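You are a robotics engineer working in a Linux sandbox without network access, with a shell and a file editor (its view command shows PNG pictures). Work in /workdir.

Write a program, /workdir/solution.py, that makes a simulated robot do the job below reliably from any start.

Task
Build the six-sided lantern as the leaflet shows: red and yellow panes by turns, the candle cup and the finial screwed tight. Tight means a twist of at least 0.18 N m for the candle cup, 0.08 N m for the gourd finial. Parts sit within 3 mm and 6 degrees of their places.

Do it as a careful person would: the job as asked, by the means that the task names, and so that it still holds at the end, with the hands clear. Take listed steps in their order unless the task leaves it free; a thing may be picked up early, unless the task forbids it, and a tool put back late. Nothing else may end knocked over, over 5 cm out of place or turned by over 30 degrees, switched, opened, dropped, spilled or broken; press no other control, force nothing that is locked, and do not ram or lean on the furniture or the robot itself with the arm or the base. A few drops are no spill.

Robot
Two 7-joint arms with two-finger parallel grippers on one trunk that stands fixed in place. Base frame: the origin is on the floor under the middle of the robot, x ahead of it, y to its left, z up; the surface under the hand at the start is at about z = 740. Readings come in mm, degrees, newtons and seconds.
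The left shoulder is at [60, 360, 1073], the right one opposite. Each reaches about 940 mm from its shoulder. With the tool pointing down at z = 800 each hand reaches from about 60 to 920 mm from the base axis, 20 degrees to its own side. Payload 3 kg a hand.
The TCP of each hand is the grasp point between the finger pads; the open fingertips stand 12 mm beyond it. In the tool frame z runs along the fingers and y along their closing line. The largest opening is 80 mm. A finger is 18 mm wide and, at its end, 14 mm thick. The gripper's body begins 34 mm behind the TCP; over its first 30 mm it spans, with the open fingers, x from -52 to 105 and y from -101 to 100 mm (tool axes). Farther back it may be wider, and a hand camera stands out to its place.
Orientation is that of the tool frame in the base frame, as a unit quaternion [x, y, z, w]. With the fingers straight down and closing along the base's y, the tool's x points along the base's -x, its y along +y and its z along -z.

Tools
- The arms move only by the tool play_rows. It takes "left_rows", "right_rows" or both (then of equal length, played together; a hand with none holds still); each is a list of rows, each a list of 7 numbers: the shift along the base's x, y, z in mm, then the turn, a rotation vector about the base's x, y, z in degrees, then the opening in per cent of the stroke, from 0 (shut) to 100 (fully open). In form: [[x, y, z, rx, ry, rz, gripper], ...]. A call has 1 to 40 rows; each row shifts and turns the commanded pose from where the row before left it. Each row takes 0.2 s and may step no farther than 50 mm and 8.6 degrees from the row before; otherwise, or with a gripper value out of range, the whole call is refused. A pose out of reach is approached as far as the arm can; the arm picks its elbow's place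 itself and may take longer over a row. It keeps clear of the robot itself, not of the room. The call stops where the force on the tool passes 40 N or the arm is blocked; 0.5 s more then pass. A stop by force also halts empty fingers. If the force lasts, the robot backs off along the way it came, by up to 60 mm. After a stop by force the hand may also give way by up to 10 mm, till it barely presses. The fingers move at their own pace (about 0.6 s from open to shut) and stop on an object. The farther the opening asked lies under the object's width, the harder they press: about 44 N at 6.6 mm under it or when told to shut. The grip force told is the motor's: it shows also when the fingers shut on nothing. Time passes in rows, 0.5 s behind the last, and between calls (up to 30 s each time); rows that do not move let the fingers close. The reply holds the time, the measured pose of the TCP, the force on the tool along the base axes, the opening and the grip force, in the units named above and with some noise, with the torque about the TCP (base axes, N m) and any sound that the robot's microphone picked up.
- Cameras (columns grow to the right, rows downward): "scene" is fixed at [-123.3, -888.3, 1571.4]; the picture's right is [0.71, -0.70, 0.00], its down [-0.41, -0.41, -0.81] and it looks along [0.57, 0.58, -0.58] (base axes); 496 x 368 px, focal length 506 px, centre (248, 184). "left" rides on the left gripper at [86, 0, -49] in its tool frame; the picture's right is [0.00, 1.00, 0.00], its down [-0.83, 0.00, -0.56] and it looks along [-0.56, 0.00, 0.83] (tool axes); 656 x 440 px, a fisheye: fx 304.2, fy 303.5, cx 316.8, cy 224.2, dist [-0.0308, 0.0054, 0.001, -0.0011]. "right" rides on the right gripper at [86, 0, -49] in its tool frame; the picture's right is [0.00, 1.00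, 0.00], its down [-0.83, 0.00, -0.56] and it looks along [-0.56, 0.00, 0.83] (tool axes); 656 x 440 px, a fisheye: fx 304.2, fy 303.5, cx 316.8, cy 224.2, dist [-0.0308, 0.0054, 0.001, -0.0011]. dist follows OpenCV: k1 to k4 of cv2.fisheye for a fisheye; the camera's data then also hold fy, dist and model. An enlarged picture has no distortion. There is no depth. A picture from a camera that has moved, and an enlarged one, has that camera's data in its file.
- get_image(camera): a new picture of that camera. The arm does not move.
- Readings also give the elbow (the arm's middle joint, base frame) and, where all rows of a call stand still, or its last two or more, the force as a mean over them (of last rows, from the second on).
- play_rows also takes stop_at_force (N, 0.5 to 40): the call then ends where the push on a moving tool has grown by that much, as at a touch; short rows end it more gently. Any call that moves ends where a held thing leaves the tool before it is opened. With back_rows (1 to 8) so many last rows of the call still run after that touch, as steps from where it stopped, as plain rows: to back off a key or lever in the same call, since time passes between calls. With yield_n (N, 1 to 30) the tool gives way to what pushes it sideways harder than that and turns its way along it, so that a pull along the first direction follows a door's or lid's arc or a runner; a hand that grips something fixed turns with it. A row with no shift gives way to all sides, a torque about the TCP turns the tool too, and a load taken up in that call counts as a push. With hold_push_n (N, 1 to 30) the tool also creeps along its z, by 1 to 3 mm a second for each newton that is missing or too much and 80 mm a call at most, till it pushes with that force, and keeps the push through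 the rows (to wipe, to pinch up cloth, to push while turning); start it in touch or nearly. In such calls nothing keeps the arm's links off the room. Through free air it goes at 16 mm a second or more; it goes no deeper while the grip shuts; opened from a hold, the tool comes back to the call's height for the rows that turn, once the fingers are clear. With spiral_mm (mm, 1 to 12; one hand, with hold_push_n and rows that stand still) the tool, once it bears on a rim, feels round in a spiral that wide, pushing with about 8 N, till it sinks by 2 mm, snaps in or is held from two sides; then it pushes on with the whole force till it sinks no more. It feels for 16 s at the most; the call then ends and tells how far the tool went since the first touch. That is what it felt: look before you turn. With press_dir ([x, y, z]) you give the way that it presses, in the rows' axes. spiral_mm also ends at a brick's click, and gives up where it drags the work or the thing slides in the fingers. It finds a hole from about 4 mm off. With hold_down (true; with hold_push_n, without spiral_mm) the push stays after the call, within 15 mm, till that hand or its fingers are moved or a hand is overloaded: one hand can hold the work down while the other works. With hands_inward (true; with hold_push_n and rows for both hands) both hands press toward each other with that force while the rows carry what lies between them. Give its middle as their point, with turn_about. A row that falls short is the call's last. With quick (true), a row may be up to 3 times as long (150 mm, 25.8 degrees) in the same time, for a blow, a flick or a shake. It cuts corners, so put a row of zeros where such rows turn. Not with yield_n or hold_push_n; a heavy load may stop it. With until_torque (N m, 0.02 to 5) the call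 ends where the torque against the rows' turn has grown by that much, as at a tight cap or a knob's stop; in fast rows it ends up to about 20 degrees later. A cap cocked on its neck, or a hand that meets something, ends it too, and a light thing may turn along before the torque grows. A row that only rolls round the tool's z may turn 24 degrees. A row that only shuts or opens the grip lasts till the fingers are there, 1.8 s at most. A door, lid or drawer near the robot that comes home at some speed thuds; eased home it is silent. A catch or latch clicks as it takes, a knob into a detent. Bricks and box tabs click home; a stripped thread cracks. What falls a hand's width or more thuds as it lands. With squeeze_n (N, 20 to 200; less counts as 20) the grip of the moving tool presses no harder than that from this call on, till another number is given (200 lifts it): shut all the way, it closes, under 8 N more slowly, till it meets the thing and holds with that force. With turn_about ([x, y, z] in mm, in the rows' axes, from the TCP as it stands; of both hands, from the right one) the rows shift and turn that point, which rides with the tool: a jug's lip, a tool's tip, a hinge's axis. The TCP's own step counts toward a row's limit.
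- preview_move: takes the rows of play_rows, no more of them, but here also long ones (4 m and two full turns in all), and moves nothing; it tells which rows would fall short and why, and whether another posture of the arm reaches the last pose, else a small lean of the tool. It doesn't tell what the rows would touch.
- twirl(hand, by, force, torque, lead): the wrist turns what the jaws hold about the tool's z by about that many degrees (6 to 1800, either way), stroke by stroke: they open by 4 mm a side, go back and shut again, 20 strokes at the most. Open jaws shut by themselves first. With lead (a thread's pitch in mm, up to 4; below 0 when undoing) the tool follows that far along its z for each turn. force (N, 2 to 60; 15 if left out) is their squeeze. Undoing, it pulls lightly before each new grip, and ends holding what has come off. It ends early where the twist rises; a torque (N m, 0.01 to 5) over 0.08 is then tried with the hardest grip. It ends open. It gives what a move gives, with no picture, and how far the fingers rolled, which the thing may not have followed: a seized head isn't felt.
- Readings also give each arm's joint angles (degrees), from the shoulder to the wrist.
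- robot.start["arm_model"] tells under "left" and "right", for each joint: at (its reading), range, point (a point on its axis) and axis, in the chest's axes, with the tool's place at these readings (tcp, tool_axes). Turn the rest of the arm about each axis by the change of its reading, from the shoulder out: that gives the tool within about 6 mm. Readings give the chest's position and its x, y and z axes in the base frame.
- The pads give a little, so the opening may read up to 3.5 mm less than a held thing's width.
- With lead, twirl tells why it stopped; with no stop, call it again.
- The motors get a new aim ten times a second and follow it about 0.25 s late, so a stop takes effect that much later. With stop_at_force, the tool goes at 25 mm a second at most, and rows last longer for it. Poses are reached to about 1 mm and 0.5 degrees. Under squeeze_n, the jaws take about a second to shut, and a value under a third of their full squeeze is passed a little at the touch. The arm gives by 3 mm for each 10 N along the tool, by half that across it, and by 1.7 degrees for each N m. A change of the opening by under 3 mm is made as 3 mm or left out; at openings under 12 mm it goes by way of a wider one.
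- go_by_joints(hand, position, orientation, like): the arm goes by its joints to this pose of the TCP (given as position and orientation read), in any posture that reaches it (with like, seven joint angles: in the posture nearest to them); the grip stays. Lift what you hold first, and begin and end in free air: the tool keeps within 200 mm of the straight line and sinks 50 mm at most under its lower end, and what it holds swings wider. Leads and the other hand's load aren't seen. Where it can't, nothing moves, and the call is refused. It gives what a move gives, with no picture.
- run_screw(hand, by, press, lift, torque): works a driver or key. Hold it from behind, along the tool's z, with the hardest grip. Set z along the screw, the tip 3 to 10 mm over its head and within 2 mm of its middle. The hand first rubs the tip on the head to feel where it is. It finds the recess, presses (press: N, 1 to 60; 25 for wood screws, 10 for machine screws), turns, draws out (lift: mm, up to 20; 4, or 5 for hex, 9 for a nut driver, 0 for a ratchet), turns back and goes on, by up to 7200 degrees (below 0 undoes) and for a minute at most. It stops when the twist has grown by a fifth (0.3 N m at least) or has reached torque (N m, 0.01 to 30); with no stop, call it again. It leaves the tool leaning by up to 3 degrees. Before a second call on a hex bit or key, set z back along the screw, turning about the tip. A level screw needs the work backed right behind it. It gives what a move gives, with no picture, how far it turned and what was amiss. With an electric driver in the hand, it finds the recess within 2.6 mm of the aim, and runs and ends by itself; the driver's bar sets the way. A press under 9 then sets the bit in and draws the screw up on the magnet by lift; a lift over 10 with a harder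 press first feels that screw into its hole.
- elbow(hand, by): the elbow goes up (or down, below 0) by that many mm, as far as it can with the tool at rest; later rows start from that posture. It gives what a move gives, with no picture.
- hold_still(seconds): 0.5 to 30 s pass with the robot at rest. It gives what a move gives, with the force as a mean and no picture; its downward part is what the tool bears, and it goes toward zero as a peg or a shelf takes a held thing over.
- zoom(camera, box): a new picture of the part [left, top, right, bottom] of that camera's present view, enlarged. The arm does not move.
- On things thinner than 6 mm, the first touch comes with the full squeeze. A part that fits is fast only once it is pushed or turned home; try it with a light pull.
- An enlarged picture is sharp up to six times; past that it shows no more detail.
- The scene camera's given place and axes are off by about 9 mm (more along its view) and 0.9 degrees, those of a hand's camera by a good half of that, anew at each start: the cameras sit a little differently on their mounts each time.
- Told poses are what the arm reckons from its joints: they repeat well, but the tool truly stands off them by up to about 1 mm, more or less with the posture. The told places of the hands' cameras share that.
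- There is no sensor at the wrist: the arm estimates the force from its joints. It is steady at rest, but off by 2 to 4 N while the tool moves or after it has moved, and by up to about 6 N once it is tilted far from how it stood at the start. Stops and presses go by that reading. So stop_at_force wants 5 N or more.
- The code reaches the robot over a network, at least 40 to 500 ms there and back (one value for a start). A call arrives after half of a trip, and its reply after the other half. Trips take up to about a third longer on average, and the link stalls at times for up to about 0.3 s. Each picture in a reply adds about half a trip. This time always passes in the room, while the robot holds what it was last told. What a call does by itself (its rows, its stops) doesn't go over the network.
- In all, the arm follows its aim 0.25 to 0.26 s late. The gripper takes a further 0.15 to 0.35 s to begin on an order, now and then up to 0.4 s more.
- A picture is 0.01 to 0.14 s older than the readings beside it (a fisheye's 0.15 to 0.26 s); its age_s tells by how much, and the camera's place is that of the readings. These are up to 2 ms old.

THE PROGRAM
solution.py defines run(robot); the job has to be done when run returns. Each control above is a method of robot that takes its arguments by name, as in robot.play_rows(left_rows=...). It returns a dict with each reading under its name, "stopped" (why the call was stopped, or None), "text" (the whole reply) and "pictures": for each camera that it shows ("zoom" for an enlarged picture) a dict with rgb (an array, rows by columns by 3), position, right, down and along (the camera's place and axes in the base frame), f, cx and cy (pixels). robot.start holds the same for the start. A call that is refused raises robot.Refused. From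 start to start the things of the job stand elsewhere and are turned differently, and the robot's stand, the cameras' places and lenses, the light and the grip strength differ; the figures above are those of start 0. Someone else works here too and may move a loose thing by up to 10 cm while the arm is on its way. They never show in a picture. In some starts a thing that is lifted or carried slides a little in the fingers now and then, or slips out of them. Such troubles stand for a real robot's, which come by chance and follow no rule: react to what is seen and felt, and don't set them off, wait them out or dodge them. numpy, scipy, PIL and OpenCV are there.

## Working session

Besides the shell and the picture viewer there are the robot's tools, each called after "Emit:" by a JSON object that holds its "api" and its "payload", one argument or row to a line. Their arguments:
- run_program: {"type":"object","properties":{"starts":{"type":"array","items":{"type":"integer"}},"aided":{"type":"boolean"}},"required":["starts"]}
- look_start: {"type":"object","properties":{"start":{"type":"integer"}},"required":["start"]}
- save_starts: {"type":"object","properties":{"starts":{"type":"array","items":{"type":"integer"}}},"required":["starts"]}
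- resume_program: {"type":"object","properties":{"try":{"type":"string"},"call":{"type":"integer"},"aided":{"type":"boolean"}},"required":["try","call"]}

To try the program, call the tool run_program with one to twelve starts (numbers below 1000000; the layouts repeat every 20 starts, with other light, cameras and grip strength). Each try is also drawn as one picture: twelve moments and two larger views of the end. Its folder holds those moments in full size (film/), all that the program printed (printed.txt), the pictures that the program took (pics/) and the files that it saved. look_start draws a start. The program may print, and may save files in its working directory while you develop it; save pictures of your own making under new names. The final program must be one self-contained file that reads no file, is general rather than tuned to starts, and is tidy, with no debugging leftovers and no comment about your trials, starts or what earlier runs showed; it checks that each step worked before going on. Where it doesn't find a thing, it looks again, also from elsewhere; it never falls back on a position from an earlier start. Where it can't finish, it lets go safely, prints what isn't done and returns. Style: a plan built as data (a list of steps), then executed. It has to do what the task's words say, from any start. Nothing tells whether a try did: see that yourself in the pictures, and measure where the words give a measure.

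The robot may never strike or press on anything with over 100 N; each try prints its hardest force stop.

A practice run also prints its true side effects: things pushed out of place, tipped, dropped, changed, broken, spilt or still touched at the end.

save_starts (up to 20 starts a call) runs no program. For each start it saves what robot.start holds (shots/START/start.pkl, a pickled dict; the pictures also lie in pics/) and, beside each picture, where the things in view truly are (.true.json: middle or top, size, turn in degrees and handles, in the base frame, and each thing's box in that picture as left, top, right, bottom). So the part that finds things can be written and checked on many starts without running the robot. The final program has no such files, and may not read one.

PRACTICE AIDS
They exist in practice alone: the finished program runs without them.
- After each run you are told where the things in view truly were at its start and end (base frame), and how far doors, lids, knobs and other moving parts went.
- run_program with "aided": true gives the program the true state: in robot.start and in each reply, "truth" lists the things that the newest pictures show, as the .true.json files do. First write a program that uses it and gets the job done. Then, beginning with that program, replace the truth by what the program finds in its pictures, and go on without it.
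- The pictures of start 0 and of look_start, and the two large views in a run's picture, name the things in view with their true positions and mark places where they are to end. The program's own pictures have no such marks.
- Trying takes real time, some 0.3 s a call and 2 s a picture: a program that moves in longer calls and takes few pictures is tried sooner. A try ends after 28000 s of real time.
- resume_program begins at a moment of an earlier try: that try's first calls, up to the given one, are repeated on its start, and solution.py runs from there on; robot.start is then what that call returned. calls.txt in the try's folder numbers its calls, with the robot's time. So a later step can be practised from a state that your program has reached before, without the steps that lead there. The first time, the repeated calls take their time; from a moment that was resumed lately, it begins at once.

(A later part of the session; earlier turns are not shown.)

```bash
cd /workdir; ls; wc -l src/* dev/*; cat src/a_geometry.py
```

```text
dev
pics
runs
shots
solution.py
src
start0
  201 src/a_geometry.py
   73 src/b_models.py
  217 src/c_vision.py
  134 src/d_arm.py
   51 dev/core.py
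   13 dev/exp_common.py
   61 dev/lib0.py
   20 dev/meas.py
   11 dev/mont.py
   38 dev/param_models.py
  819 total
"""Builds the six-sided table lantern with two arms.

Every part has a measured model. The models are fitted to the edges in the hand
cameras' pictures, both on the table and in the fingers, and the arm is steered
by the difference between the held part and its place. Units: mm, degrees, N.
"""
import itertools
from dataclasses import dataclass, field

import cv2
import numpy as np
from scipy import ndimage
from scipy.spatial.transform import Rotation

HANDS = ("left", "right")
TABLE = 740.0
UP = np.array([0.0, 0.0, 1.0])
RANDOM = np.random.default_rng(0)


class Trouble(Exception):
    """A step did not work as it should."""


# ------------------------------------------------------------------ frames

def shift(x=0.0, y=0.0, z=0.0):
    frame = np.eye(4)
    frame[:3, 3] = x, y, z
    return frame


def turn(x=0.0, y=0.0, z=0.0):
    """The frame turned by a rotation vector in degrees."""
    frame = np.eye(4)
    frame[:3, :3] = cv2.Rodrigues(np.radians([x, y, z], dtype=float))[0]
    return frame


def inverse(frame):
    return np.linalg.inv(frame)


def apply(frame, points):
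    return np.asarray(points, float) @ frame[:3, :3].T + frame[:3, 3]


def origin(frame):
    return frame[:3, 3].copy()


def placed(frame, point):
    frame = frame.copy()
    frame[:3, 3] = point
    return frame


def nudged(frame, step):
    """The frame shifted along and turned about the outer axes, at its own origin."""
    return placed(turn(*step[3:6]) @ frame, origin(frame) + step[:3])


def difference(start, goal):
    """The step that nudges one frame onto another."""
    spin = Rotation.from_matrix(goal[:3, :3] @ start[:3, :3].T).as_rotvec(degrees=True)
    return np.r_[origin(goal) - origin(start), spin]


def norm(vector):
    return float(np.linalg.norm(vector))


def unit(vector):
    return vector / np.maximum(np.linalg.norm(vector, axis=-1, keepdims=True), 1e-9)


def wrap(angle, period=360.0):
    return (angle + period / 2) % period - period / 2


def bearing(vector):
    return float(np.degrees(np.arctan2(vector[1], vector[0])))


def tilt(frame):
    """The angle between the frame's z and the vertical."""
    return float(np.degrees(np.arccos(np.clip(frame[2, 2], -1, 1))))


def aligning(axis, goal):
    """The least turn that brings one direction onto another."""
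    normal = np.cross(axis, goal)
    angle = np.degrees(np.arctan2(norm(normal), axis @ goal))
    return turn(*(unit(normal) * angle)) if norm(normal) > 1e-9 else turn(x=angle)


def tool_pose(point, yaw, pitch=0.0, roll=0.0):
    """Fingers down; at yaw 0 the camera is on the robot's side, and pitch raises it."""
    return shift(*point) @ turn(z=yaw) @ turn(y=pitch) @ turn(x=roll) @ turn(y=180)


def tool_yaw(tool):
    return wrap(bearing(tool[:3, 1]) - 90)


# ------------------------------------------------------------------ shapes

@dataclass
class Shape:
    """A mesh. Each edge names two corners, the two faces at it, and whether it shows as a crease."""
    corners: np.ndarray
    faces: np.ndarray
    normals: np.ndarray
    edges: np.ndarray

    def __add__(self, other):
        corners, faces = len(self.corners), len(self.faces)
        return Shape(np.vstack([self.corners, other.corners]),
                     np.vstack([self.faces, other.faces + corners]),
                     np.vstack([self.normals, other.normals]),
                     np.vstack([self.edges, other.edges + [corners, corners, faces, faces, 0]]))

    def moved(self, frame):
        return Shape(apply(frame, self.corners), self.faces, self.normals @ frame[:3, :3].T, self.edges)

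    def plain(self):
        """The same body, hiding what lies behind it but with no edges to look for."""
        return Shape(self.corners, self.faces, self.normals, self.edges[:0])

    def dots(self, spacing):
        """Points all over the surface, at most this far apart."""
        a, b, c = (self.corners[self.faces[:, k]] for k in range(3))
        steps = np.ceil(np.linalg.norm([b - a, c - b, a - c], axis=2).max(0) / spacing).clip(1).astype(int)
        points = []
        for n in np.unique(steps):
            shares = np.array([(i, j, n - i - j) for i in range(n + 1) for j in range(n + 1 - i)]) / n
            points.append((shares @ np.stack([a, b, c], 1)[steps == n]).reshape(-1, 3))
        points = np.vstack(points)
        return points[np.unique(np.floor(points / spacing * 2), axis=0, return_index=True)[1]]


def joined(shapes):
    shapes = list(shapes)
    return sum(shapes[1:], shapes[0])


def loft(rings, creases=(), ribs=False):
    """The skin over rings of points that run anticlockwise and climb on the outside."""
    rings = np.asarray(rings, float)
    count, sides = rings.shape[:2]
    ring, side = np.divmod(np.arange((count - 1) * sides), sides)
    a, b = ring * sides + side, ring * sides + (side + 1) % sides
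    c, d = b + sides, a + sides
    corners = rings.reshape(-1, 3)
    normals = unit(np.cross(corners[c] - corners[a], corners[d] - corners[b]))
    before = ring * sides + (side - 1) % sides
    along = np.c_[a, d, a, before, ribs & ((normals * normals[before]).sum(1) < 0.6)]
    around = np.c_[a, b, a, a - sides, np.isin(ring, creases)][ring > 0]
    return Shape(corners, np.vstack([np.c_[a, b, c], np.c_[a, c, d]]),
                 np.vstack([normals, normals]), np.vstack([along, around]))


def lathe(profile, creases=(), sides=40, ribs=False):
    """A turned body from (radius, height) pairs; with few sides the radius is that of the flats."""
    angle = np.arange(sides) * 2 * np.pi / sides
    scale = 1 / np.cos(np.pi / sides) if sides < 12 else 1.0
    return loft([np.c_[r * scale * np.cos(angle), r * scale * np.sin(angle), np.full(sides, z)]
                 for r, z in profile], creases, ribs)


def slab(*levels, creases=(), ribs=False):
    """A body through rectangles, each given as (x0, x1, y0, y1, z) from the lowest up."""
    rings = [np.array([[x0, y0, z], [x1, y0, z], [x1, y1, z], [x0, y1, z]], float)
             for x0, x1, y0, y1, z in levels]
    ends = [np.tile(ring.mean(0), (4, 1)) for ring in (rings[0], rings[-1])]
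    return loft([ends[0], *rings, ends[1]], creases, ribs)


def box(x0, x1, y0, y1, z0, z1):
    return slab((x0, x1, y0, y1, z0), (x0, x1, y0, y1, z1), creases=(1, 2), ribs=True)


def outline(points, normal):
    """A closed line drawn on a face."""
    index = np.arange(len(points))
    return Shape(np.array(points, float), np.zeros((1, 3), int), np.array([normal], float),
                 np.c_[index, np.roll(index, -1), 0 * index, 0 * index, 0 * index + 1])


def tube(path, radius, sides=10):
    """A wire along a path of (x, z) pairs."""
    path = np.array([[x, 0, z] for x, z in path], float)
    across = np.array([0.0, 1.0, 0.0])
    angle = (np.arange(sides) * 2 * np.pi / sides)[:, None]
    return loft([point + radius * (np.cos(angle) * across + np.sin(angle) * np.cross(way, across))
                 for point, way in zip(path, unit(np.gradient(path, axis=0)))])


def sixfold(shape, phase=0.0):
    return joined(shape.moved(turn(z=phase + 60 * k)) for k in range(6))
```

```bash
cd /workdir; cat src/b_models.py src/c_vision.py
```

```text
# ------------------------------------------------------------------ the parts and the hand

DECK = 32.0
SLOT_RADIUS = 47.6
TONGUE = 14.0
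PANE_HEIGHT = 119.0


def base_shape():
    near, far = SLOT_RADIUS - 3.3, SLOT_RADIUS + 3.3
    slot = outline([(-20.3, near, DECK), (20.3, near, DECK), (20.3, far, DECK), (-20.3, far, DECK)], UP)
    body = lathe([(0, 0), (65.8, 0), (65.8, 6), (56, 12), (56, 19), (62.35, 19), (62.35, DECK), (0, DECK)], (6,), 6)
    return body + sixfold(slot) + lathe([(3.9, DECK), (3.9, 45), (3, 46), (0, 46)], sides=20)


def roof_shape():
    body = lathe([(0, 9), (51.3, 9), (51.3, 6), (54.5, 0), (58.8, 0), (58.8, 9), (65.8, 9), (65.8, 13),
                  (48, 16), (30, 23.7), (12, 38), (0, 38)], (4, 7), 6)
    knob = lathe([(0, 36), (15, 36), (15, 51.3), (14.3, 52), (2.9, 52), (2.9, 63.3), (2.3, 64), (0, 64)], sides=32)
    rib = tube([(16.4, 36.7), (35, 23.9), (55, 16.4), (74, 13.9), (77.6, 16.8), (80.7, 22.2)], 1.6)
    return body + knob + sixfold(rib)


def pane_shape():
    window = outline([(-20.2, -3, 20.5), (20.2, -3, 20.5), (20.2, -3, 112.7), (-20.2, -3, 112.7)], (0, -1, 0))
    tongue = slab((-19, 19, -2, 2, 0), (-20, 20, -3, 3, 1.3), (-20, 20, -3, 3, TONGUE))
    frame = slab((-25, 25, -3, 3, TONGUE), (-25, 25, -3, 3, PANE_HEIGHT - 0.7),
                 (-24.3, 24.3, -2.4, 2.4, PANE_HEIGHT), creases=(3,), ribs=True)
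    return tongue + frame + window + window.moved(turn(z=180))


def hand_shape(opening):
    """The fingers and the gripper's body as the hand's own camera has them in its way."""
    inner = opening / 2
    finger = slab((-13, 13, inner + 4, inner + 27, -36), (-10, 10, inner - 0.5, inner + 15, -7),
                  (-10, 10, inner - 0.5, inner + 15, 12.5))
    return (finger + finger.moved(turn(z=180)) + box(-22, 22, -101, 101, -70, -35)).plain()


@dataclass(eq=False)
class Kind:
    """A sort of thing. Its z is up as it is mounted, and it is held at grip height across its width."""
    name: str
    shape: Shape
    grip: float = 0.0
    width: float = 0.0
    symmetry: float = 0.0
    dots: np.ndarray = None

    def __post_init__(self):
        self.dots = self.shape.dots(3.0)
        self.middle = (self.shape.corners.min(0) + self.shape.corners.max(0)) / 2
        self.radius = float(np.linalg.norm(self.shape.corners - self.middle, axis=1).max())


BASE = Kind("base", base_shape(), symmetry=60)
ROOF = Kind("roof", roof_shape(), grip=51.5, width=30, symmetry=60)
PANE = Kind("pane", pane_shape(), grip=111, width=6, symmetry=180)
HOLDER = Kind("holder", box(-102, 102, -50, 50, 0, 20), symmetry=180)
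LEAFLET = Kind("leaflet", slab((-210, 210, -96.5, 96.5, 0), (-210, 210, -1, 1, 265), ribs=True), symmetry=180)
PAN = Kind("drip pan", lathe([(4.5, 2), (4.5, 0), (20, 0), (26, 5), (26, 12), (24.6, 12), (24.6, 5.3), (19, 2),
                              (4.5, 2), (4.5, 0)], (1, 3, 4, 5, 6, 8)), grip=14, width=52)
CUP = Kind("candle cup", lathe([(0, 12), (4.3, 12), (4.3, 0), (11, 0), (11, 3), (8, 6), (8, 11), (14.5, 16),
                                (14.5, 34), (12.6, 34), (11.25, 33), (11.25, 18), (0, 18)], (2, 3, 4, 7, 8, 10)),
           grip=28, width=29)
CANDLE = Kind("candle", lathe([(0, 0), (10, 0), (10.9, 1), (10.9, 52), (2.4, 52), (4.4, 57.7), (1, 70), (0, 70)],
                              (3,)), grip=46, width=22)
FINIAL = Kind("finial", lathe([(0, 9), (3.3, 9), (3.3, 0), (11, 0), (13.5, 3), (13.5, 14), (11, 18), (6, 21),
                               (8.5, 25), (8.5, 29), (0.05, 38), (0, 38)], (2, 3)), grip=14, width=27)

LENS = np.array([[0, -0.8269, -0.5624, 86], [1, 0, 0, 0], [0, -0.5624, 0.8269, -48.6], [0, 0, 0, 1]])


# ------------------------------------------------------------------ pictures

class View:
    """A picture from a hand's camera, with the frame of that camera in the base frame."""

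    def __init__(self, picture, camera, tool=None, opening=0.0):
        self.rgb = picture["rgb"].astype(np.float32)
        self.soft = cv2.GaussianBlur(self.rgb, (0, 0), 0.8)
        self.size = np.array(self.rgb.shape[1::-1])
        self.focal = np.array([picture["f"], picture.get("fy", picture["f"])])
        self.centre = np.array([picture["cx"], picture["cy"]])
        self.dist = picture.get("dist") if picture.get("model") == "fisheye" else None
        self.camera, self.tool, self.opening = camera, tool, opening

    def bend(self, angle):
        return angle * (1 + sum(k * angle ** (2 * i + 2) for i, k in enumerate(self.dist)))

    def project(self, points):
        """The pixels of points given in the camera's frame."""
        flat, depth = points[..., :2], points[..., 2:]
        if self.dist is None:
            return flat / np.maximum(depth, 1.0) * self.focal + self.centre
        radius = np.maximum(np.linalg.norm(flat, axis=-1, keepdims=True), 1e-9)
        return flat / radius * self.bend(np.minimum(np.arctan2(radius, depth), 1.5)) * self.focal + self.centre

    def pixels(self, points):
        return self.project(apply(inverse(self.camera), points))

    def inside(self, pixels, margin=2.0):
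        good = ((pixels >= margin) & (pixels <= self.size - 1 - margin)).all(-1)
        if self.dist is not None:
            good &= np.linalg.norm((pixels - self.centre) / self.focal, axis=-1) < 1.0
        return good

    def rays(self, pixels):
        """The base-frame directions in which pixels look."""
        flat = (np.asarray(pixels, float) - self.centre) / self.focal
        if self.dist is None:
            depth = np.ones_like(flat[..., :1])
        else:
            angle = radius = np.linalg.norm(flat, axis=-1, keepdims=True)
            for _ in range(4):
                angle = angle + radius - self.bend(angle)
            flat, depth = unit(flat) * np.sin(angle), np.cos(angle)
        return unit(np.concatenate([flat, depth], -1)) @ self.camera[:3, :3].T

    def on_level(self, pixels, height):
        rays, eye = self.rays(pixels), origin(self.camera)
        return eye + rays * (height - eye[2]) / np.minimum(rays[..., 2:], -0.05)

    def hand(self):
        """The fingers and the gripper's body in the base frame."""
        return hand_shape(self.opening).moved(self.tool)


def sample(image, pixels):
    pixels = np.asarray(pixels, np.float32)
    return cv2.remap(image, pixels[..., 0], pixels[..., 1], cv2.INTER_LINEAR, borderMode=cv2.BORDER_REPLICATE)


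def hidden(points, shape, slack=0.01):
    """Which points lie behind the shape, both in the camera's frame."""
    a, b, c = (shape.corners[shape.faces[:, k]] for k in range(3))
    normals = np.cross(b - a, c - a)
    offsets = (normals * a).sum(1)
    front = offsets < -1e-6
    a, b, c, normals, offsets = a[front], b[front], c[front], normals[front], offsets[front]
    hit = points @ normals.T * (1 - slack) < offsets
    for first, second in ((a, b), (b, c), (c, a)):
        hit &= points @ np.cross(first, second).T <= 0
    return hit.any(1)


def visible_marks(view, shape, frame, others, count):
    """Evenly spread points on the edges that show: their edges' corners and their shares of the way."""
    body = shape.moved(frame)
    first, second, left, right, crease = shape.edges.T
    facing = [(body.normals[face] * body.corners[first]).sum(1) < 0 for face in (left, right)]
    shows = (facing[0] != facing[1]) | ((crease > 0) & facing[0])
    ends = shape.edges[shows, :2]
    rays = unit(body.corners[ends])
    length = np.linalg.norm(rays[:, 1] - rays[:, 0], axis=1)
    total = np.r_[0, np.cumsum(length)]
    way = (np.arange(count) + 0.5) / count * total[-1]
    which = np.minimum(np.searchsorted(total, way) - 1, len(ends) - 1)
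    share = ((way - total[which]) / np.maximum(length[which], 1e-9))[:, None]
    ends = ends[which]
    points = body.corners[ends[:, 0]] * (1 - share) + body.corners[ends[:, 1]] * share
    keep = view.inside(view.project(points), 4) & (points[:, 2] > 15)
    keep[keep] = ~hidden(points[keep], body + others.moved(inverse(view.camera)))
    return ends[keep], share[keep]


def edge_strength(view, pixels, normals, offsets):
    """How strongly the colour changes across each mark, at each offset along its normal."""
    line = pixels[:, None] + normals[:, None] * offsets[:, :, None]
    sideways = normals[:, None, ::-1] * [1, -1]
    colour = sum(sample(view.soft, line + k * sideways) for k in (-2.0, 0.0, 2.0)) / 3
    slope = np.linalg.norm(np.gradient(colour, axis=1), axis=2)
    return slope * view.inside(line), colour.mean(2)


class Marks:
    """The edge marks of a shape in several views, and what the pictures hold across them."""

    def __init__(self, shape, views, others, place, state, free, count):
        self.parts, self.views = [], views
        trials = [state] + [state + 0.01 * np.eye(len(state))[k] for k in free]
        for index, frames in enumerate(zip(*map(place, trials))):
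            view = views[index]
            ends, share = visible_marks(view, shape, frames[0], others[index], count)
            start, end = shape.corners[ends[:, 0]], shape.corners[ends[:, 1]]
            points = start + (end - start) * share
            pixels = [view.project(apply(frame, points)) for frame in frames]
            along = unit(view.project(apply(frames[0], points + 0.05 * unit(end - start))) - pixels[0])
            normals = along[:, ::-1] * [1, -1]
            slopes = np.stack([((p - pixels[0]) * normals).sum(1) / 0.01 for p in pixels[1:]], 1)
            self.parts.append((pixels[0], normals, slopes))
        self.slopes = np.vstack([part[2] for part in self.parts])

    def scan(self, reach):
        """Reads the pictures up to reach pixels to both sides of every mark."""
        self.reach = reach
        offsets = np.arange(-reach, reach + 1.0)
        read = [edge_strength(view, pixels, normals, np.tile(offsets, (len(pixels), 1)))
                for view, (pixels, normals, _) in zip(self.views, self.parts) if len(pixels)]
        slope, level = (np.vstack(column) for column in zip(*read))
        before, after = np.roll(slope, 1, 1), np.roll(slope, -1, 1)
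        peak = (slope > before) & (slope >= after)
        peak[:, [0, -1]] = False
        contrast = slope / (level + 25)
        self.worth = peak * np.clip((contrast - 0.02) / 0.07, 0, 1)
        self.where = offsets + peak * 0.5 * (after - before) / np.maximum(2 * slope - before - after, 1e-6)

    def search(self, mean, spread, tries=1200):
        """The step that puts most marks on edges, by ever narrower random trials."""
        rows = np.arange(len(self.slopes))
        distance = np.abs(np.arange(-self.reach, self.reach + 1))
        best = np.zeros(len(mean))
        seeds = mean + RANDOM.standard_normal((tries * 2, len(mean))) * spread
        for narrow in (0.2, 0.1, 0.05):
            width = max(1.0, self.reach * narrow * 0.5)
            bell = -0.5 * (distance[distance <= 3 * width] / width) ** 2
            table = np.exp(ndimage.grey_dilation(np.log(self.worth + 1e-3), structure=bell[None]))
            table[:, [0, -1]] = 0
            seeds[0] = best
            column = np.clip(np.rint(seeds @ self.slopes.T).astype(int) + self.reach, 0, 2 * self.reach)
            score = table[rows, column].mean(1) - 0.002 * (((seeds - mean) / spread) ** 2).sum(1)
            elite = seeds[np.argsort(-score)[:30]]
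            best = elite[0]
            seeds = elite[RANDOM.integers(30, size=tries)]
            seeds = seeds + RANDOM.standard_normal(seeds.shape) * spread * narrow
        return best

    def settle(self, step, mean, spread, widths):
        """Robust least squares from a step on; returns it with each mark's weight."""
        rows = np.arange(len(self.slopes))
        for width in widths:
            miss = self.where - (self.slopes @ step)[:, None]
            likely = self.worth * np.exp(-0.5 * (miss / width) ** 2)
            column = likely.argmax(1)
            weight, self.found = likely[rows, column], self.where[rows, column]
            weighted = self.slopes.T * weight / (2 * width ** 2)
            self.certainty = weighted @ self.slopes + np.diag(spread ** -2.0)
            step = np.linalg.solve(self.certainty, weighted @ self.found + mean / spread ** 2)
        return step, weight


@dataclass
class Fit:
    state: np.ndarray
    support: float
    marks: int
    pose: np.ndarray = None


def fit_state(shape, views, place, spread, others=None, count=350, searches=2):
    """Fits the numbers that place(numbers) turns into the shape's frame in each camera's frame."""
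    spread = np.array(spread, float)
    free = np.flatnonzero(spread)
    others = [view.hand() + others if others else view.hand() for view in views]
    state, support, total = np.zeros(len(spread)), 0.0, 0
    for stage in range(searches + 2):
        marks = Marks(shape, views, others, place, state, free, count)
        total = len(marks.slopes)
        if total < 12:
            return Fit(state, 0.0, total)
        step = np.zeros(len(free))
        if stage < searches:
            wide = spread[free] * 0.4 ** stage
            doubt = np.percentile(np.linalg.norm(marks.slopes * wide, axis=1), 80)
            marks.scan(int(np.clip(2.5 * doubt, 6, 90)))
            step = marks.search(step, wide)
            widths = np.geomspace(max(2.5, marks.reach / 15), 1.5, 6)
        else:
            marks.scan(8)
            widths = (2.5, 2.0, 1.5, 1.2, 1.2, 1.2)
        step, weight = marks.settle(step, -state[free], spread[free], widths)
        state[free] += step
        support = float(weight.mean())
    return Fit(state, support, total)


def fit_pose(shape, views, pose, spread, others=None, axes=None, **options):
    """Fits a shape's base-frame pose; spread is the doubt in shift and turn along the given axes."""
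    axes = np.eye(3) if axes is None else axes[:3, :3]
    cameras = [inverse(view.camera) for view in views]

    def moved(state):
        return nudged(pose, np.r_[axes @ state[:3], axes @ state[3:]])

    fit = fit_state(shape, views, lambda state: [camera @ moved(state) for camera in cameras],
                    spread, others, **options)
    fit.pose = moved(fit.state)
    return fit
```

```bash
cd /workdir; cat src/d_arm.py dev/exp_common.py /tmp/e.py; cat dev/core.py dev/mont.py
```

```text
# ------------------------------------------------------------------ arms

class Lost(Trouble):
    """The held part has left the fingers."""


class Arm:
    """One arm with its gripper and its camera."""

    def __init__(self, robot, side, readings):
        self.robot, self.side, self.readings = robot, side, readings
        self.sign = 1 if side == "left" else -1
        self.shoulder = np.array(robot.start["chest position"]) + [60, 360 * self.sign, 0]
        self.mount = LENS.copy()
        self.calibrated = False
        self.fisheye = View(robot.start["pictures"][side], None)
        self.asked = self.opening
        self.aim = self.pose
        self.held = None

    def read(self, name):
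        return self.readings[f"{self.side}_{name}"]

    @property
    def pose(self):
        frame = shift(*self.read("position"))
        frame[:3, :3] = Rotation.from_quat(self.read("orientation")).as_matrix()
        return frame

    @property
    def opening(self):
        return self.read("grip_width")

    def call(self, control, **arguments):
        reply = getattr(self.robot, control)(**arguments)
        self.readings.update({key: value for key, value in reply.items() if key.startswith(HANDS)})
        return reply

    def twist(self, tool):
        """The tool's yaw, counted so that the wrist can pass from any such value to any other."""
        level = aligning(tool[:3, 2], -UP) @ tool
        middle = bearing(origin(tool) - self.shoulder) - 45 * self.sign
        return middle + wrap(tool_yaw(level) - middle), wrap(tool_yaw(level) - middle)

    def between(self, start, goal, step=40.0, spin=8.0):
        """Poses on the straight way to the goal, the goal included."""
        yaws = [self.twist(tool)[0] for tool in (start, goal)]
        leans = [difference(np.eye(4), inverse(tool_pose(origin(tool), yaw)) @ tool)[3:]
                 for tool, yaw in zip((start, goal), yaws)]
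        way, swing = origin(goal) - origin(start), np.hypot(yaws[1] - yaws[0], norm(leans[1] - leans[0]))
        count = int(np.ceil(max(norm(way) / step, swing / spin, 1e-6)))
        return [tool_pose(origin(start) + way * share, yaws[0] + (yaws[1] - yaws[0]) * share)
                @ turn(*(leans[0] + (leans[1] - leans[0]) * share)) for share in np.arange(1, count + 1) / count]

    def rows(self, steps):
        return [[*map(float, step), float(np.clip(self.asked / 0.8, 0, 100))] for step in steps]

    def play(self, steps, **options):
        """Plays steps of the commanded pose; returns why they were stopped, if they were."""
        for first in range(0, len(steps), 40):
            batch = steps[first:first + 40]
            reply = self.call("play_rows", **{f"{self.side}_rows": self.rows(batch)}, **options)
            for step in batch:
                self.aim = nudged(self.aim, step)
            gap = difference(self.pose, self.aim)
            if reply["stopped"] or norm(gap[:3]) > 3 or norm(gap[3:]) > 2:
                self.aim = self.pose
            if reply["stopped"]:
                if "left the tool" in reply["stopped"]:
                    raise Lost(reply["stopped"])
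                return reply["stopped"]
        return None

    def follow(self, stations, step=40.0, spin=8.0, rest=2, **options):
        poses = [self.aim]
        for station in stations:
            poses += self.between(poses[-1], station, step, spin)
        steps = [difference(a, b) for a, b in zip(poses, poses[1:])]
        return self.play(steps + [np.zeros(6)] * rest, **options)

    def go(self, *stations, **options):
        """Moves through free air, and checks that the hand arrived."""
        stopped = self.follow(stations, **options)
        miss = difference(self.pose, stations[-1])
        if stopped or norm(miss[:3]) > 4 or norm(miss[3:]) > 3:
            raise Trouble(f"the {self.side} hand did not arrive: {stopped or 'out of reach'}")

    def reaches(self, *stations):
        """Whether the arm can pass through these poses from where it is."""
        poses = [self.aim]
        for station in stations:
            poses += self.between(poses[-1], station, 300, 45)
        rows = self.rows(difference(a, b) for a, b in zip(poses, poses[1:]))
        try:
            return "every row is in reach" in self.call("preview_move", **{f"{self.side}_rows": rows})["text"]
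        except self.robot.Refused:
            return False

    def slack(self, tool):
        """How far, roughly, a pose lies within the arm's reach and the wrist's range."""
        outward = unit((origin(tool) - self.shoulder) * [1, 1, 0])
        flange = origin(tool) - 207 * tool[:3, 2]
        wrist = flange - 88 * unit(outward - tool[:3, 2] * (outward @ tool[:3, 2]))
        stretch = norm(wrist - self.shoulder)
        return min(715 - stretch, stretch - 230, 2 * (158 - abs(self.twist(tool)[1])))

    def fingers(self, opening, **options):
        self.asked = opening
        self.play([np.zeros(6)] * 2, **options)

    def picture(self, picture):
        """The view of a picture; its own axes tell the tool's turn more finely than the readings do."""
        axes = Rotation.from_matrix(np.c_[picture["right"], picture["down"], picture["along"]] @ LENS[:3, :3].T)
        tool = self.pose
        tool[:3, :3] = axes.as_matrix()
        return View(picture, tool @ self.mount, tool, self.opening)

    def wide_view(self):
        return self.picture(self.call("get_image", camera=self.side)["pictures"][self.side])

    def close_view(self, points, margin=8.0):
        """An enlarged view that holds these points."""
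        pixels = self.fisheye.project(apply(inverse(self.pose @ self.mount), points))
        low = np.clip(pixels.min(0) - margin, 40 * np.array([1, 0]), self.fisheye.size - 100)
        high = np.clip(pixels.max(0) + margin, low + 50, self.fisheye.size - 40 * np.array([1, 0]))
        reply = self.call("zoom", camera=self.side, box=[int(v) for v in (*low, *high)])
        return self.picture(reply["pictures"]["zoom"])


def viewpoint(point, distance, yaw, pitch=0.0):
    """The tool pose whose camera looks straight at the point from that far."""
    return shift(*point) @ placed(tool_pose((0, 0, 0), yaw, pitch) @ LENS, 0) @ shift(z=-distance) @ inverse(LENS)

import pickle,time
np.set_printoptions(precision=2,suppress=True,linewidth=170)
def truth(robot,name):
    return [t for t in robot.start['truth'] if name in t['name']]
def tpose(t): return shift(t['centre'][0],t['centre'][1],740)@turn(z=t['yaw'])
def calib(a,B,views):
    V=[]
    for yaw,pitch,d in views:
        a.go(viewpoint(apply(B,[0,0,32]),d,yaw,pitch),rest=3); V.append(a.close_view(apply(B,BASE.shape.corners),15))
    f=fit_state(BASE.shape,V,lambda x:[inverse(v.camera@nudged(np.eye(4),x[6:]))@nudged(B,x[:6]) for v in V],[4,4,0,0,0,2,4,4,6,.7,.7,.7],searches=4)
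    a.mount=a.mount@nudged(np.eye(4),f.state[6:]); print('calib',f.state,f.support); return nudged(B,f.state[:6])
def st(a,tag): print(tag,a.readings.get('t'),origin(a.pose),round(tool_yaw(a.pose),1),'F',a.read('wrist_force'),'T',a.read('torque'),'w',a.opening)
def snap(v,name): cv2.imwrite(name+'.png',v.rgb[:,:,::-1].astype('u1'))
def run(robot):
    t0=time.time()
    rd=dict(robot.start); L=Arm(robot,'left',rd); a=Arm(robot,'right',rd)
    L.go(tool_pose([400,500,1100],0))
    B=calib(a,tpose(truth(robot,'base')[0]),[(-50,0,200),(40,22,190),(130,0,200)])
    print('wall',time.time()-t0)
    # positioning tests
    for k in range(6):
        G=tool_pose([500+20*k,-100+15*k,900],-40+30*k)
        a.go(G); out=[]
        for i in range(6):
            tip=apply(G,[0,0,110])-apply(a.pose,[0,0,110]); out.append(round(norm(tip[:2]),2))
            if k%2==0: a.play([np.r_[tip,0,0,0],np.zeros(6)])
            else:
                w=np.array([3,3,3,1.,1,1]); a.play([w,np.zeros(6),np.r_[tip,0,0,0]-w,np.zeros(6)])
        print('servo',k%2,out)
    print('wall',time.time()-t0)
    for kind,name,seat,entry in [(PAN,'pan',32,46),(CUP,'cup',34,46)]:
        P=tpose(truth(robot,name)[0]); yaw=0
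        a.asked=kind.width+16
        a.go(placed(a.pose,origin(a.pose)*[1,1,0]+[0,0,880]),tool_pose(apply(P,[0,0,kind.grip+60]),yaw),rest=3)
        v=a.close_view(apply(P,kind.shape.corners)); f=fit_pose(kind.shape,[v],P,[2,2,.5,0,0,0]); P=f.pose; print(name,f.state,f.support)
        a.go(tool_pose(apply(P,[0,0,kind.grip]),yaw),step=20)
        a.fingers(0,squeeze_n=30); st(a,'gripped'); I=inverse(a.pose)@P
        a.go(shift(z=55)@a.aim); st(a,'lifted')
        G=B@shift(z=entry+6); T=tool_pose(origin(G)+[0,0,kind.grip],yaw); a.go(T,rest=3)
        for i in range(2):
            v=a.close_view(apply(a.pose@I,kind.shape.corners)); f=fit_pose(kind.shape,[v],v.tool@I,[1.5,1,1.5,1,2,0],axes=v.tool); I=inverse(v.tool)@f.pose; print(' in',f.state,f.support,origin(I),I[:3,2]); snap(v,f'{name}_in{i}')
            v=a.close_view(apply(B,BASE.shape.corners)); f=fit_pose(BASE.shape,[v],B,[1.5,1.5,.5,0,0,1],others=kind.shape.moved(v.tool@I).plain()); B=f.pose; print(' base',f.state,f.support); snap(v,f'{name}_base{i}')
            H=a.pose@I; goal=placed(aligning(H[:3,2],UP)@H,apply(B,[0,0,entry+2])); T=goal@inverse(I); a.go(T,rest=3)
            for j in range(4):
                e=origin(goal)-origin(a.pose@I); print('  e',e)
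                if norm(e[:2])<.3: break
                w=np.array([0,0,2,0,0,0]); a.play([w,np.r_[e,0,0,0]-w,np.zeros(6)])
        s=a.play([np.r_[0,0,-(entry+3-seat)/4,0,0,0]]*4,stop_at_force=7); st(a,'down'); print(s,origin(inverse(B)@a.pose@I))
        if kind is PAN:
            a.fingers(kind.width+10); a.go(shift(z=50)@a.aim)
    print('wall',time.time()-t0)
    snap(a.close_view(apply(B,[[-30,-30,30],[30,30,70],[30,-30,30],[-30,30,70]])),'cup_on')
    for i in range(4):
        r=a.call('twirl',hand='right',by=720,lead=1.25,torque=0.25); a.aim=a.pose; st(a,'twirl'); print({k:v for k,v in r.items() if not k.startswith(('left','right_','chest','truth','text'))})
        v=a.close_view(apply(B,BASE.shape.corners)); f=fit_pose(BASE.shape,[v],B,[3,3,.5,0,0,10],searches=3,others=PAN.shape.moved(B@shift(z=32)).plain()); B=f.pose; print(' base',f.state,f.support)
        C=placed(B,apply(B,[0,0,0])*[1,1,0]+[0,0,a.pose[2,3]-28]); v=a.close_view(apply(C,CUP.shape.corners)); f=fit_pose(CUP.shape,[v],C,[1,1,3,1,1,0]); print(' cup',origin(inverse(B)@f.pose),f.support); snap(v,f'tw{i}')
        print('wall',time.time()-t0)
import pickle,glob,sys,time,json
for f in sorted(glob.glob('/workdir/src/*.py')): exec(compile(open(f).read(),f,'exec'))
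np.set_printoptions(precision=3,suppress=True,linewidth=170)
def told(p):
    T=np.eye(4); A=np.c_[p['right'],p['down'],p['along']]; u,_,v=np.linalg.svd(A); T[:3,:3]=u@v; T[:3,3]=p['position']; return T
NOM=np.eye(4); NOM[:3,:3]=np.array([[0,1,0],[-.8269,0,-.5624],[-.5624,0,.8269]]).T; NOM[:3,3]=[86,0,-48.6]
def mkview(p,corr=np.eye(4),usetool=False):
    C=told(p); tool=C@inverse(NOM)
    if usetool:
        tool=placed(tool,p['tool'][0]); C=tool@NOM
    return View(p,C@corr,tool,p['width'])
def draw(view,shape,pose,others=None,img=None,col=(0,255,255),n=900,g=.7,scale=1):
    if img is None:
        img=(255*(view.rgb[:,:,::-1]/255.)**g).astype('u1').copy()
        if scale!=1: img=cv2.resize(img,None,fx=scale,fy=scale,interpolation=cv2.INTER_CUBIC)
    F=inverse(view.camera)@pose; o=view.hand()+others if others else view.hand()
    e,s=visible_marks(view,shape,F,o,n); P=shape.corners[e[:,0]]*(1-s)+shape.corners[e[:,1]]*s
    for u in view.project(apply(F,P)):
        u=(u+.5)*scale-.5; img[int(round(u[1])),int(round(u[0]))]=col
    return img
def show(ims,cols=3,sc=1,f='/tmp/m.png'):
    H=max(i.shape[0] for i in ims);W=max(i.shape[1] for i in ims); ims=[np.pad(i,((0,H-i.shape[0]),(0,W-i.shape[1]),(0,0))) for i in ims]
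    while len(ims)%cols: ims.append(ims[0]*0)
    m=np.vstack([np.hstack(ims[r:r+cols]) for r in range(0,len(ims),cols)])
    if sc!=1: m=cv2.resize(m,None,fx=sc,fy=sc,interpolation=cv2.INTER_AREA)
    cv2.imwrite(f,m)
def shapefit(make,p0,free,views,place,spread,others=None,iters=5,count=700,reach=8,pspread=2.,x0=None,widths=(3,2,1.5,1.2,1,1),lens=False):
    """joint fit of shape numbers and state; place(x)-> model->camera frames"""
    p=dict(p0); spread=np.array(spread,float); x=np.zeros(len(spread)) if x0 is None else x0.copy(); fr=np.flatnonzero(spread)
    for it in range(iters):
        sh=make(**p); vs=[make(**{**p,k:p[k]+.01}).corners for k in free]
        m=Marks.__new__(Marks); m.views=views; m.parts=[]
        F=[place(x)]+[place(x+.01*np.eye(len(x))[k]) for k in fr]
        for i,v in enumerate(views):
            e,s=visible_marks(v,sh,F[0][i],v.hand()+others if others else v.hand(),count)
            pt=lambda C:C[e[:,0]]*(1-s)+C[e[:,1]]*s
            P=pt(sh.corners); u=v.project(apply(F[0][i],P))
            al=unit(v.project(apply(F[0][i],P+.05*unit(sh.corners[e[:,1]]-sh.corners[e[:,0]])))-u); n=al[:,::-1]*[1,-1]
            J=[v.project(apply(f[i],P)) for f in F[1:]]+[v.project(apply(F[0][i],pt(C))) for C in vs]
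            if lens: J+=[v.centre+(u-v.centre)*1.0001,u+[.01,0],u+[0,.01]]
            m.parts.append((u,n,np.stack([((j-u)*n).sum(1)/.01 for j in J],1)))
        m.slopes=np.vstack([q[2] for q in m.parts]); m.scan(reach)
        sp=np.r_[spread[fr],np.full(len(free),pspread),[1,1,1] if lens else []]
        st,w=m.settle(np.zeros(len(sp)),np.r_[-x[fr],np.zeros(len(sp)-len(fr))],sp,widths)
        x[fr]+=st[:len(fr)]
        for k,d in zip(free,st[len(fr):]): p[k]+=d
        if lens:
            for v in views: v.focal=v.focal*(1+st[-3]/100); v.centre=v.centre+st[-2:]
    r=m.found-m.slopes@st; sd=np.sqrt(np.diag(np.linalg.inv(m.certainty)))
    print('support %.2f rms %.2f'%(w.mean(),np.sqrt((w*r*r).sum()/w.sum())),{k:(round(float(p[k]),2),round(float(d),2)) for k,d in zip(free,sd[len(fr):])})
    return p,x
import sys,cv2,numpy as np,glob,os
# mont.py dir cols scale names...
d=sys.argv[1]; cols=int(sys.argv[2]); sc=float(sys.argv[3]); ims=[]
for n in sys.argv[4:]:
    for f in sorted(glob.glob(os.path.join(d,n if n.endswith(('.png','.jpg')) else n+'.png'))):
        i=cv2.imread(f); k=656*sc/i.shape[1]; i=cv2.resize(i,(int(656*sc),int(i.shape[0]*k)),interpolation=cv2.INTER_AREA if k<1 else cv2.INTER_CUBIC)
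        g=float(os.environ.get('G',0.75)); i=(255*(i/255.)**g).astype(np.uint8)
        cv2.putText(i,os.path.basename(f)[:-4],(3,14),0,0.45,(255,255,0),1); ims.append(i)
H=max(i.shape[0] for i in ims); ims=[np.pad(i,((0,H-i.shape[0]),(0,0),(0,0))) for i in ims]
while len(ims)%cols: ims.append(ims[0]*0)
cv2.imwrite('/tmp/m.png',np.vstack([np.hstack(ims[r:r+cols]) for r in range(0,len(ims),cols)]))
```

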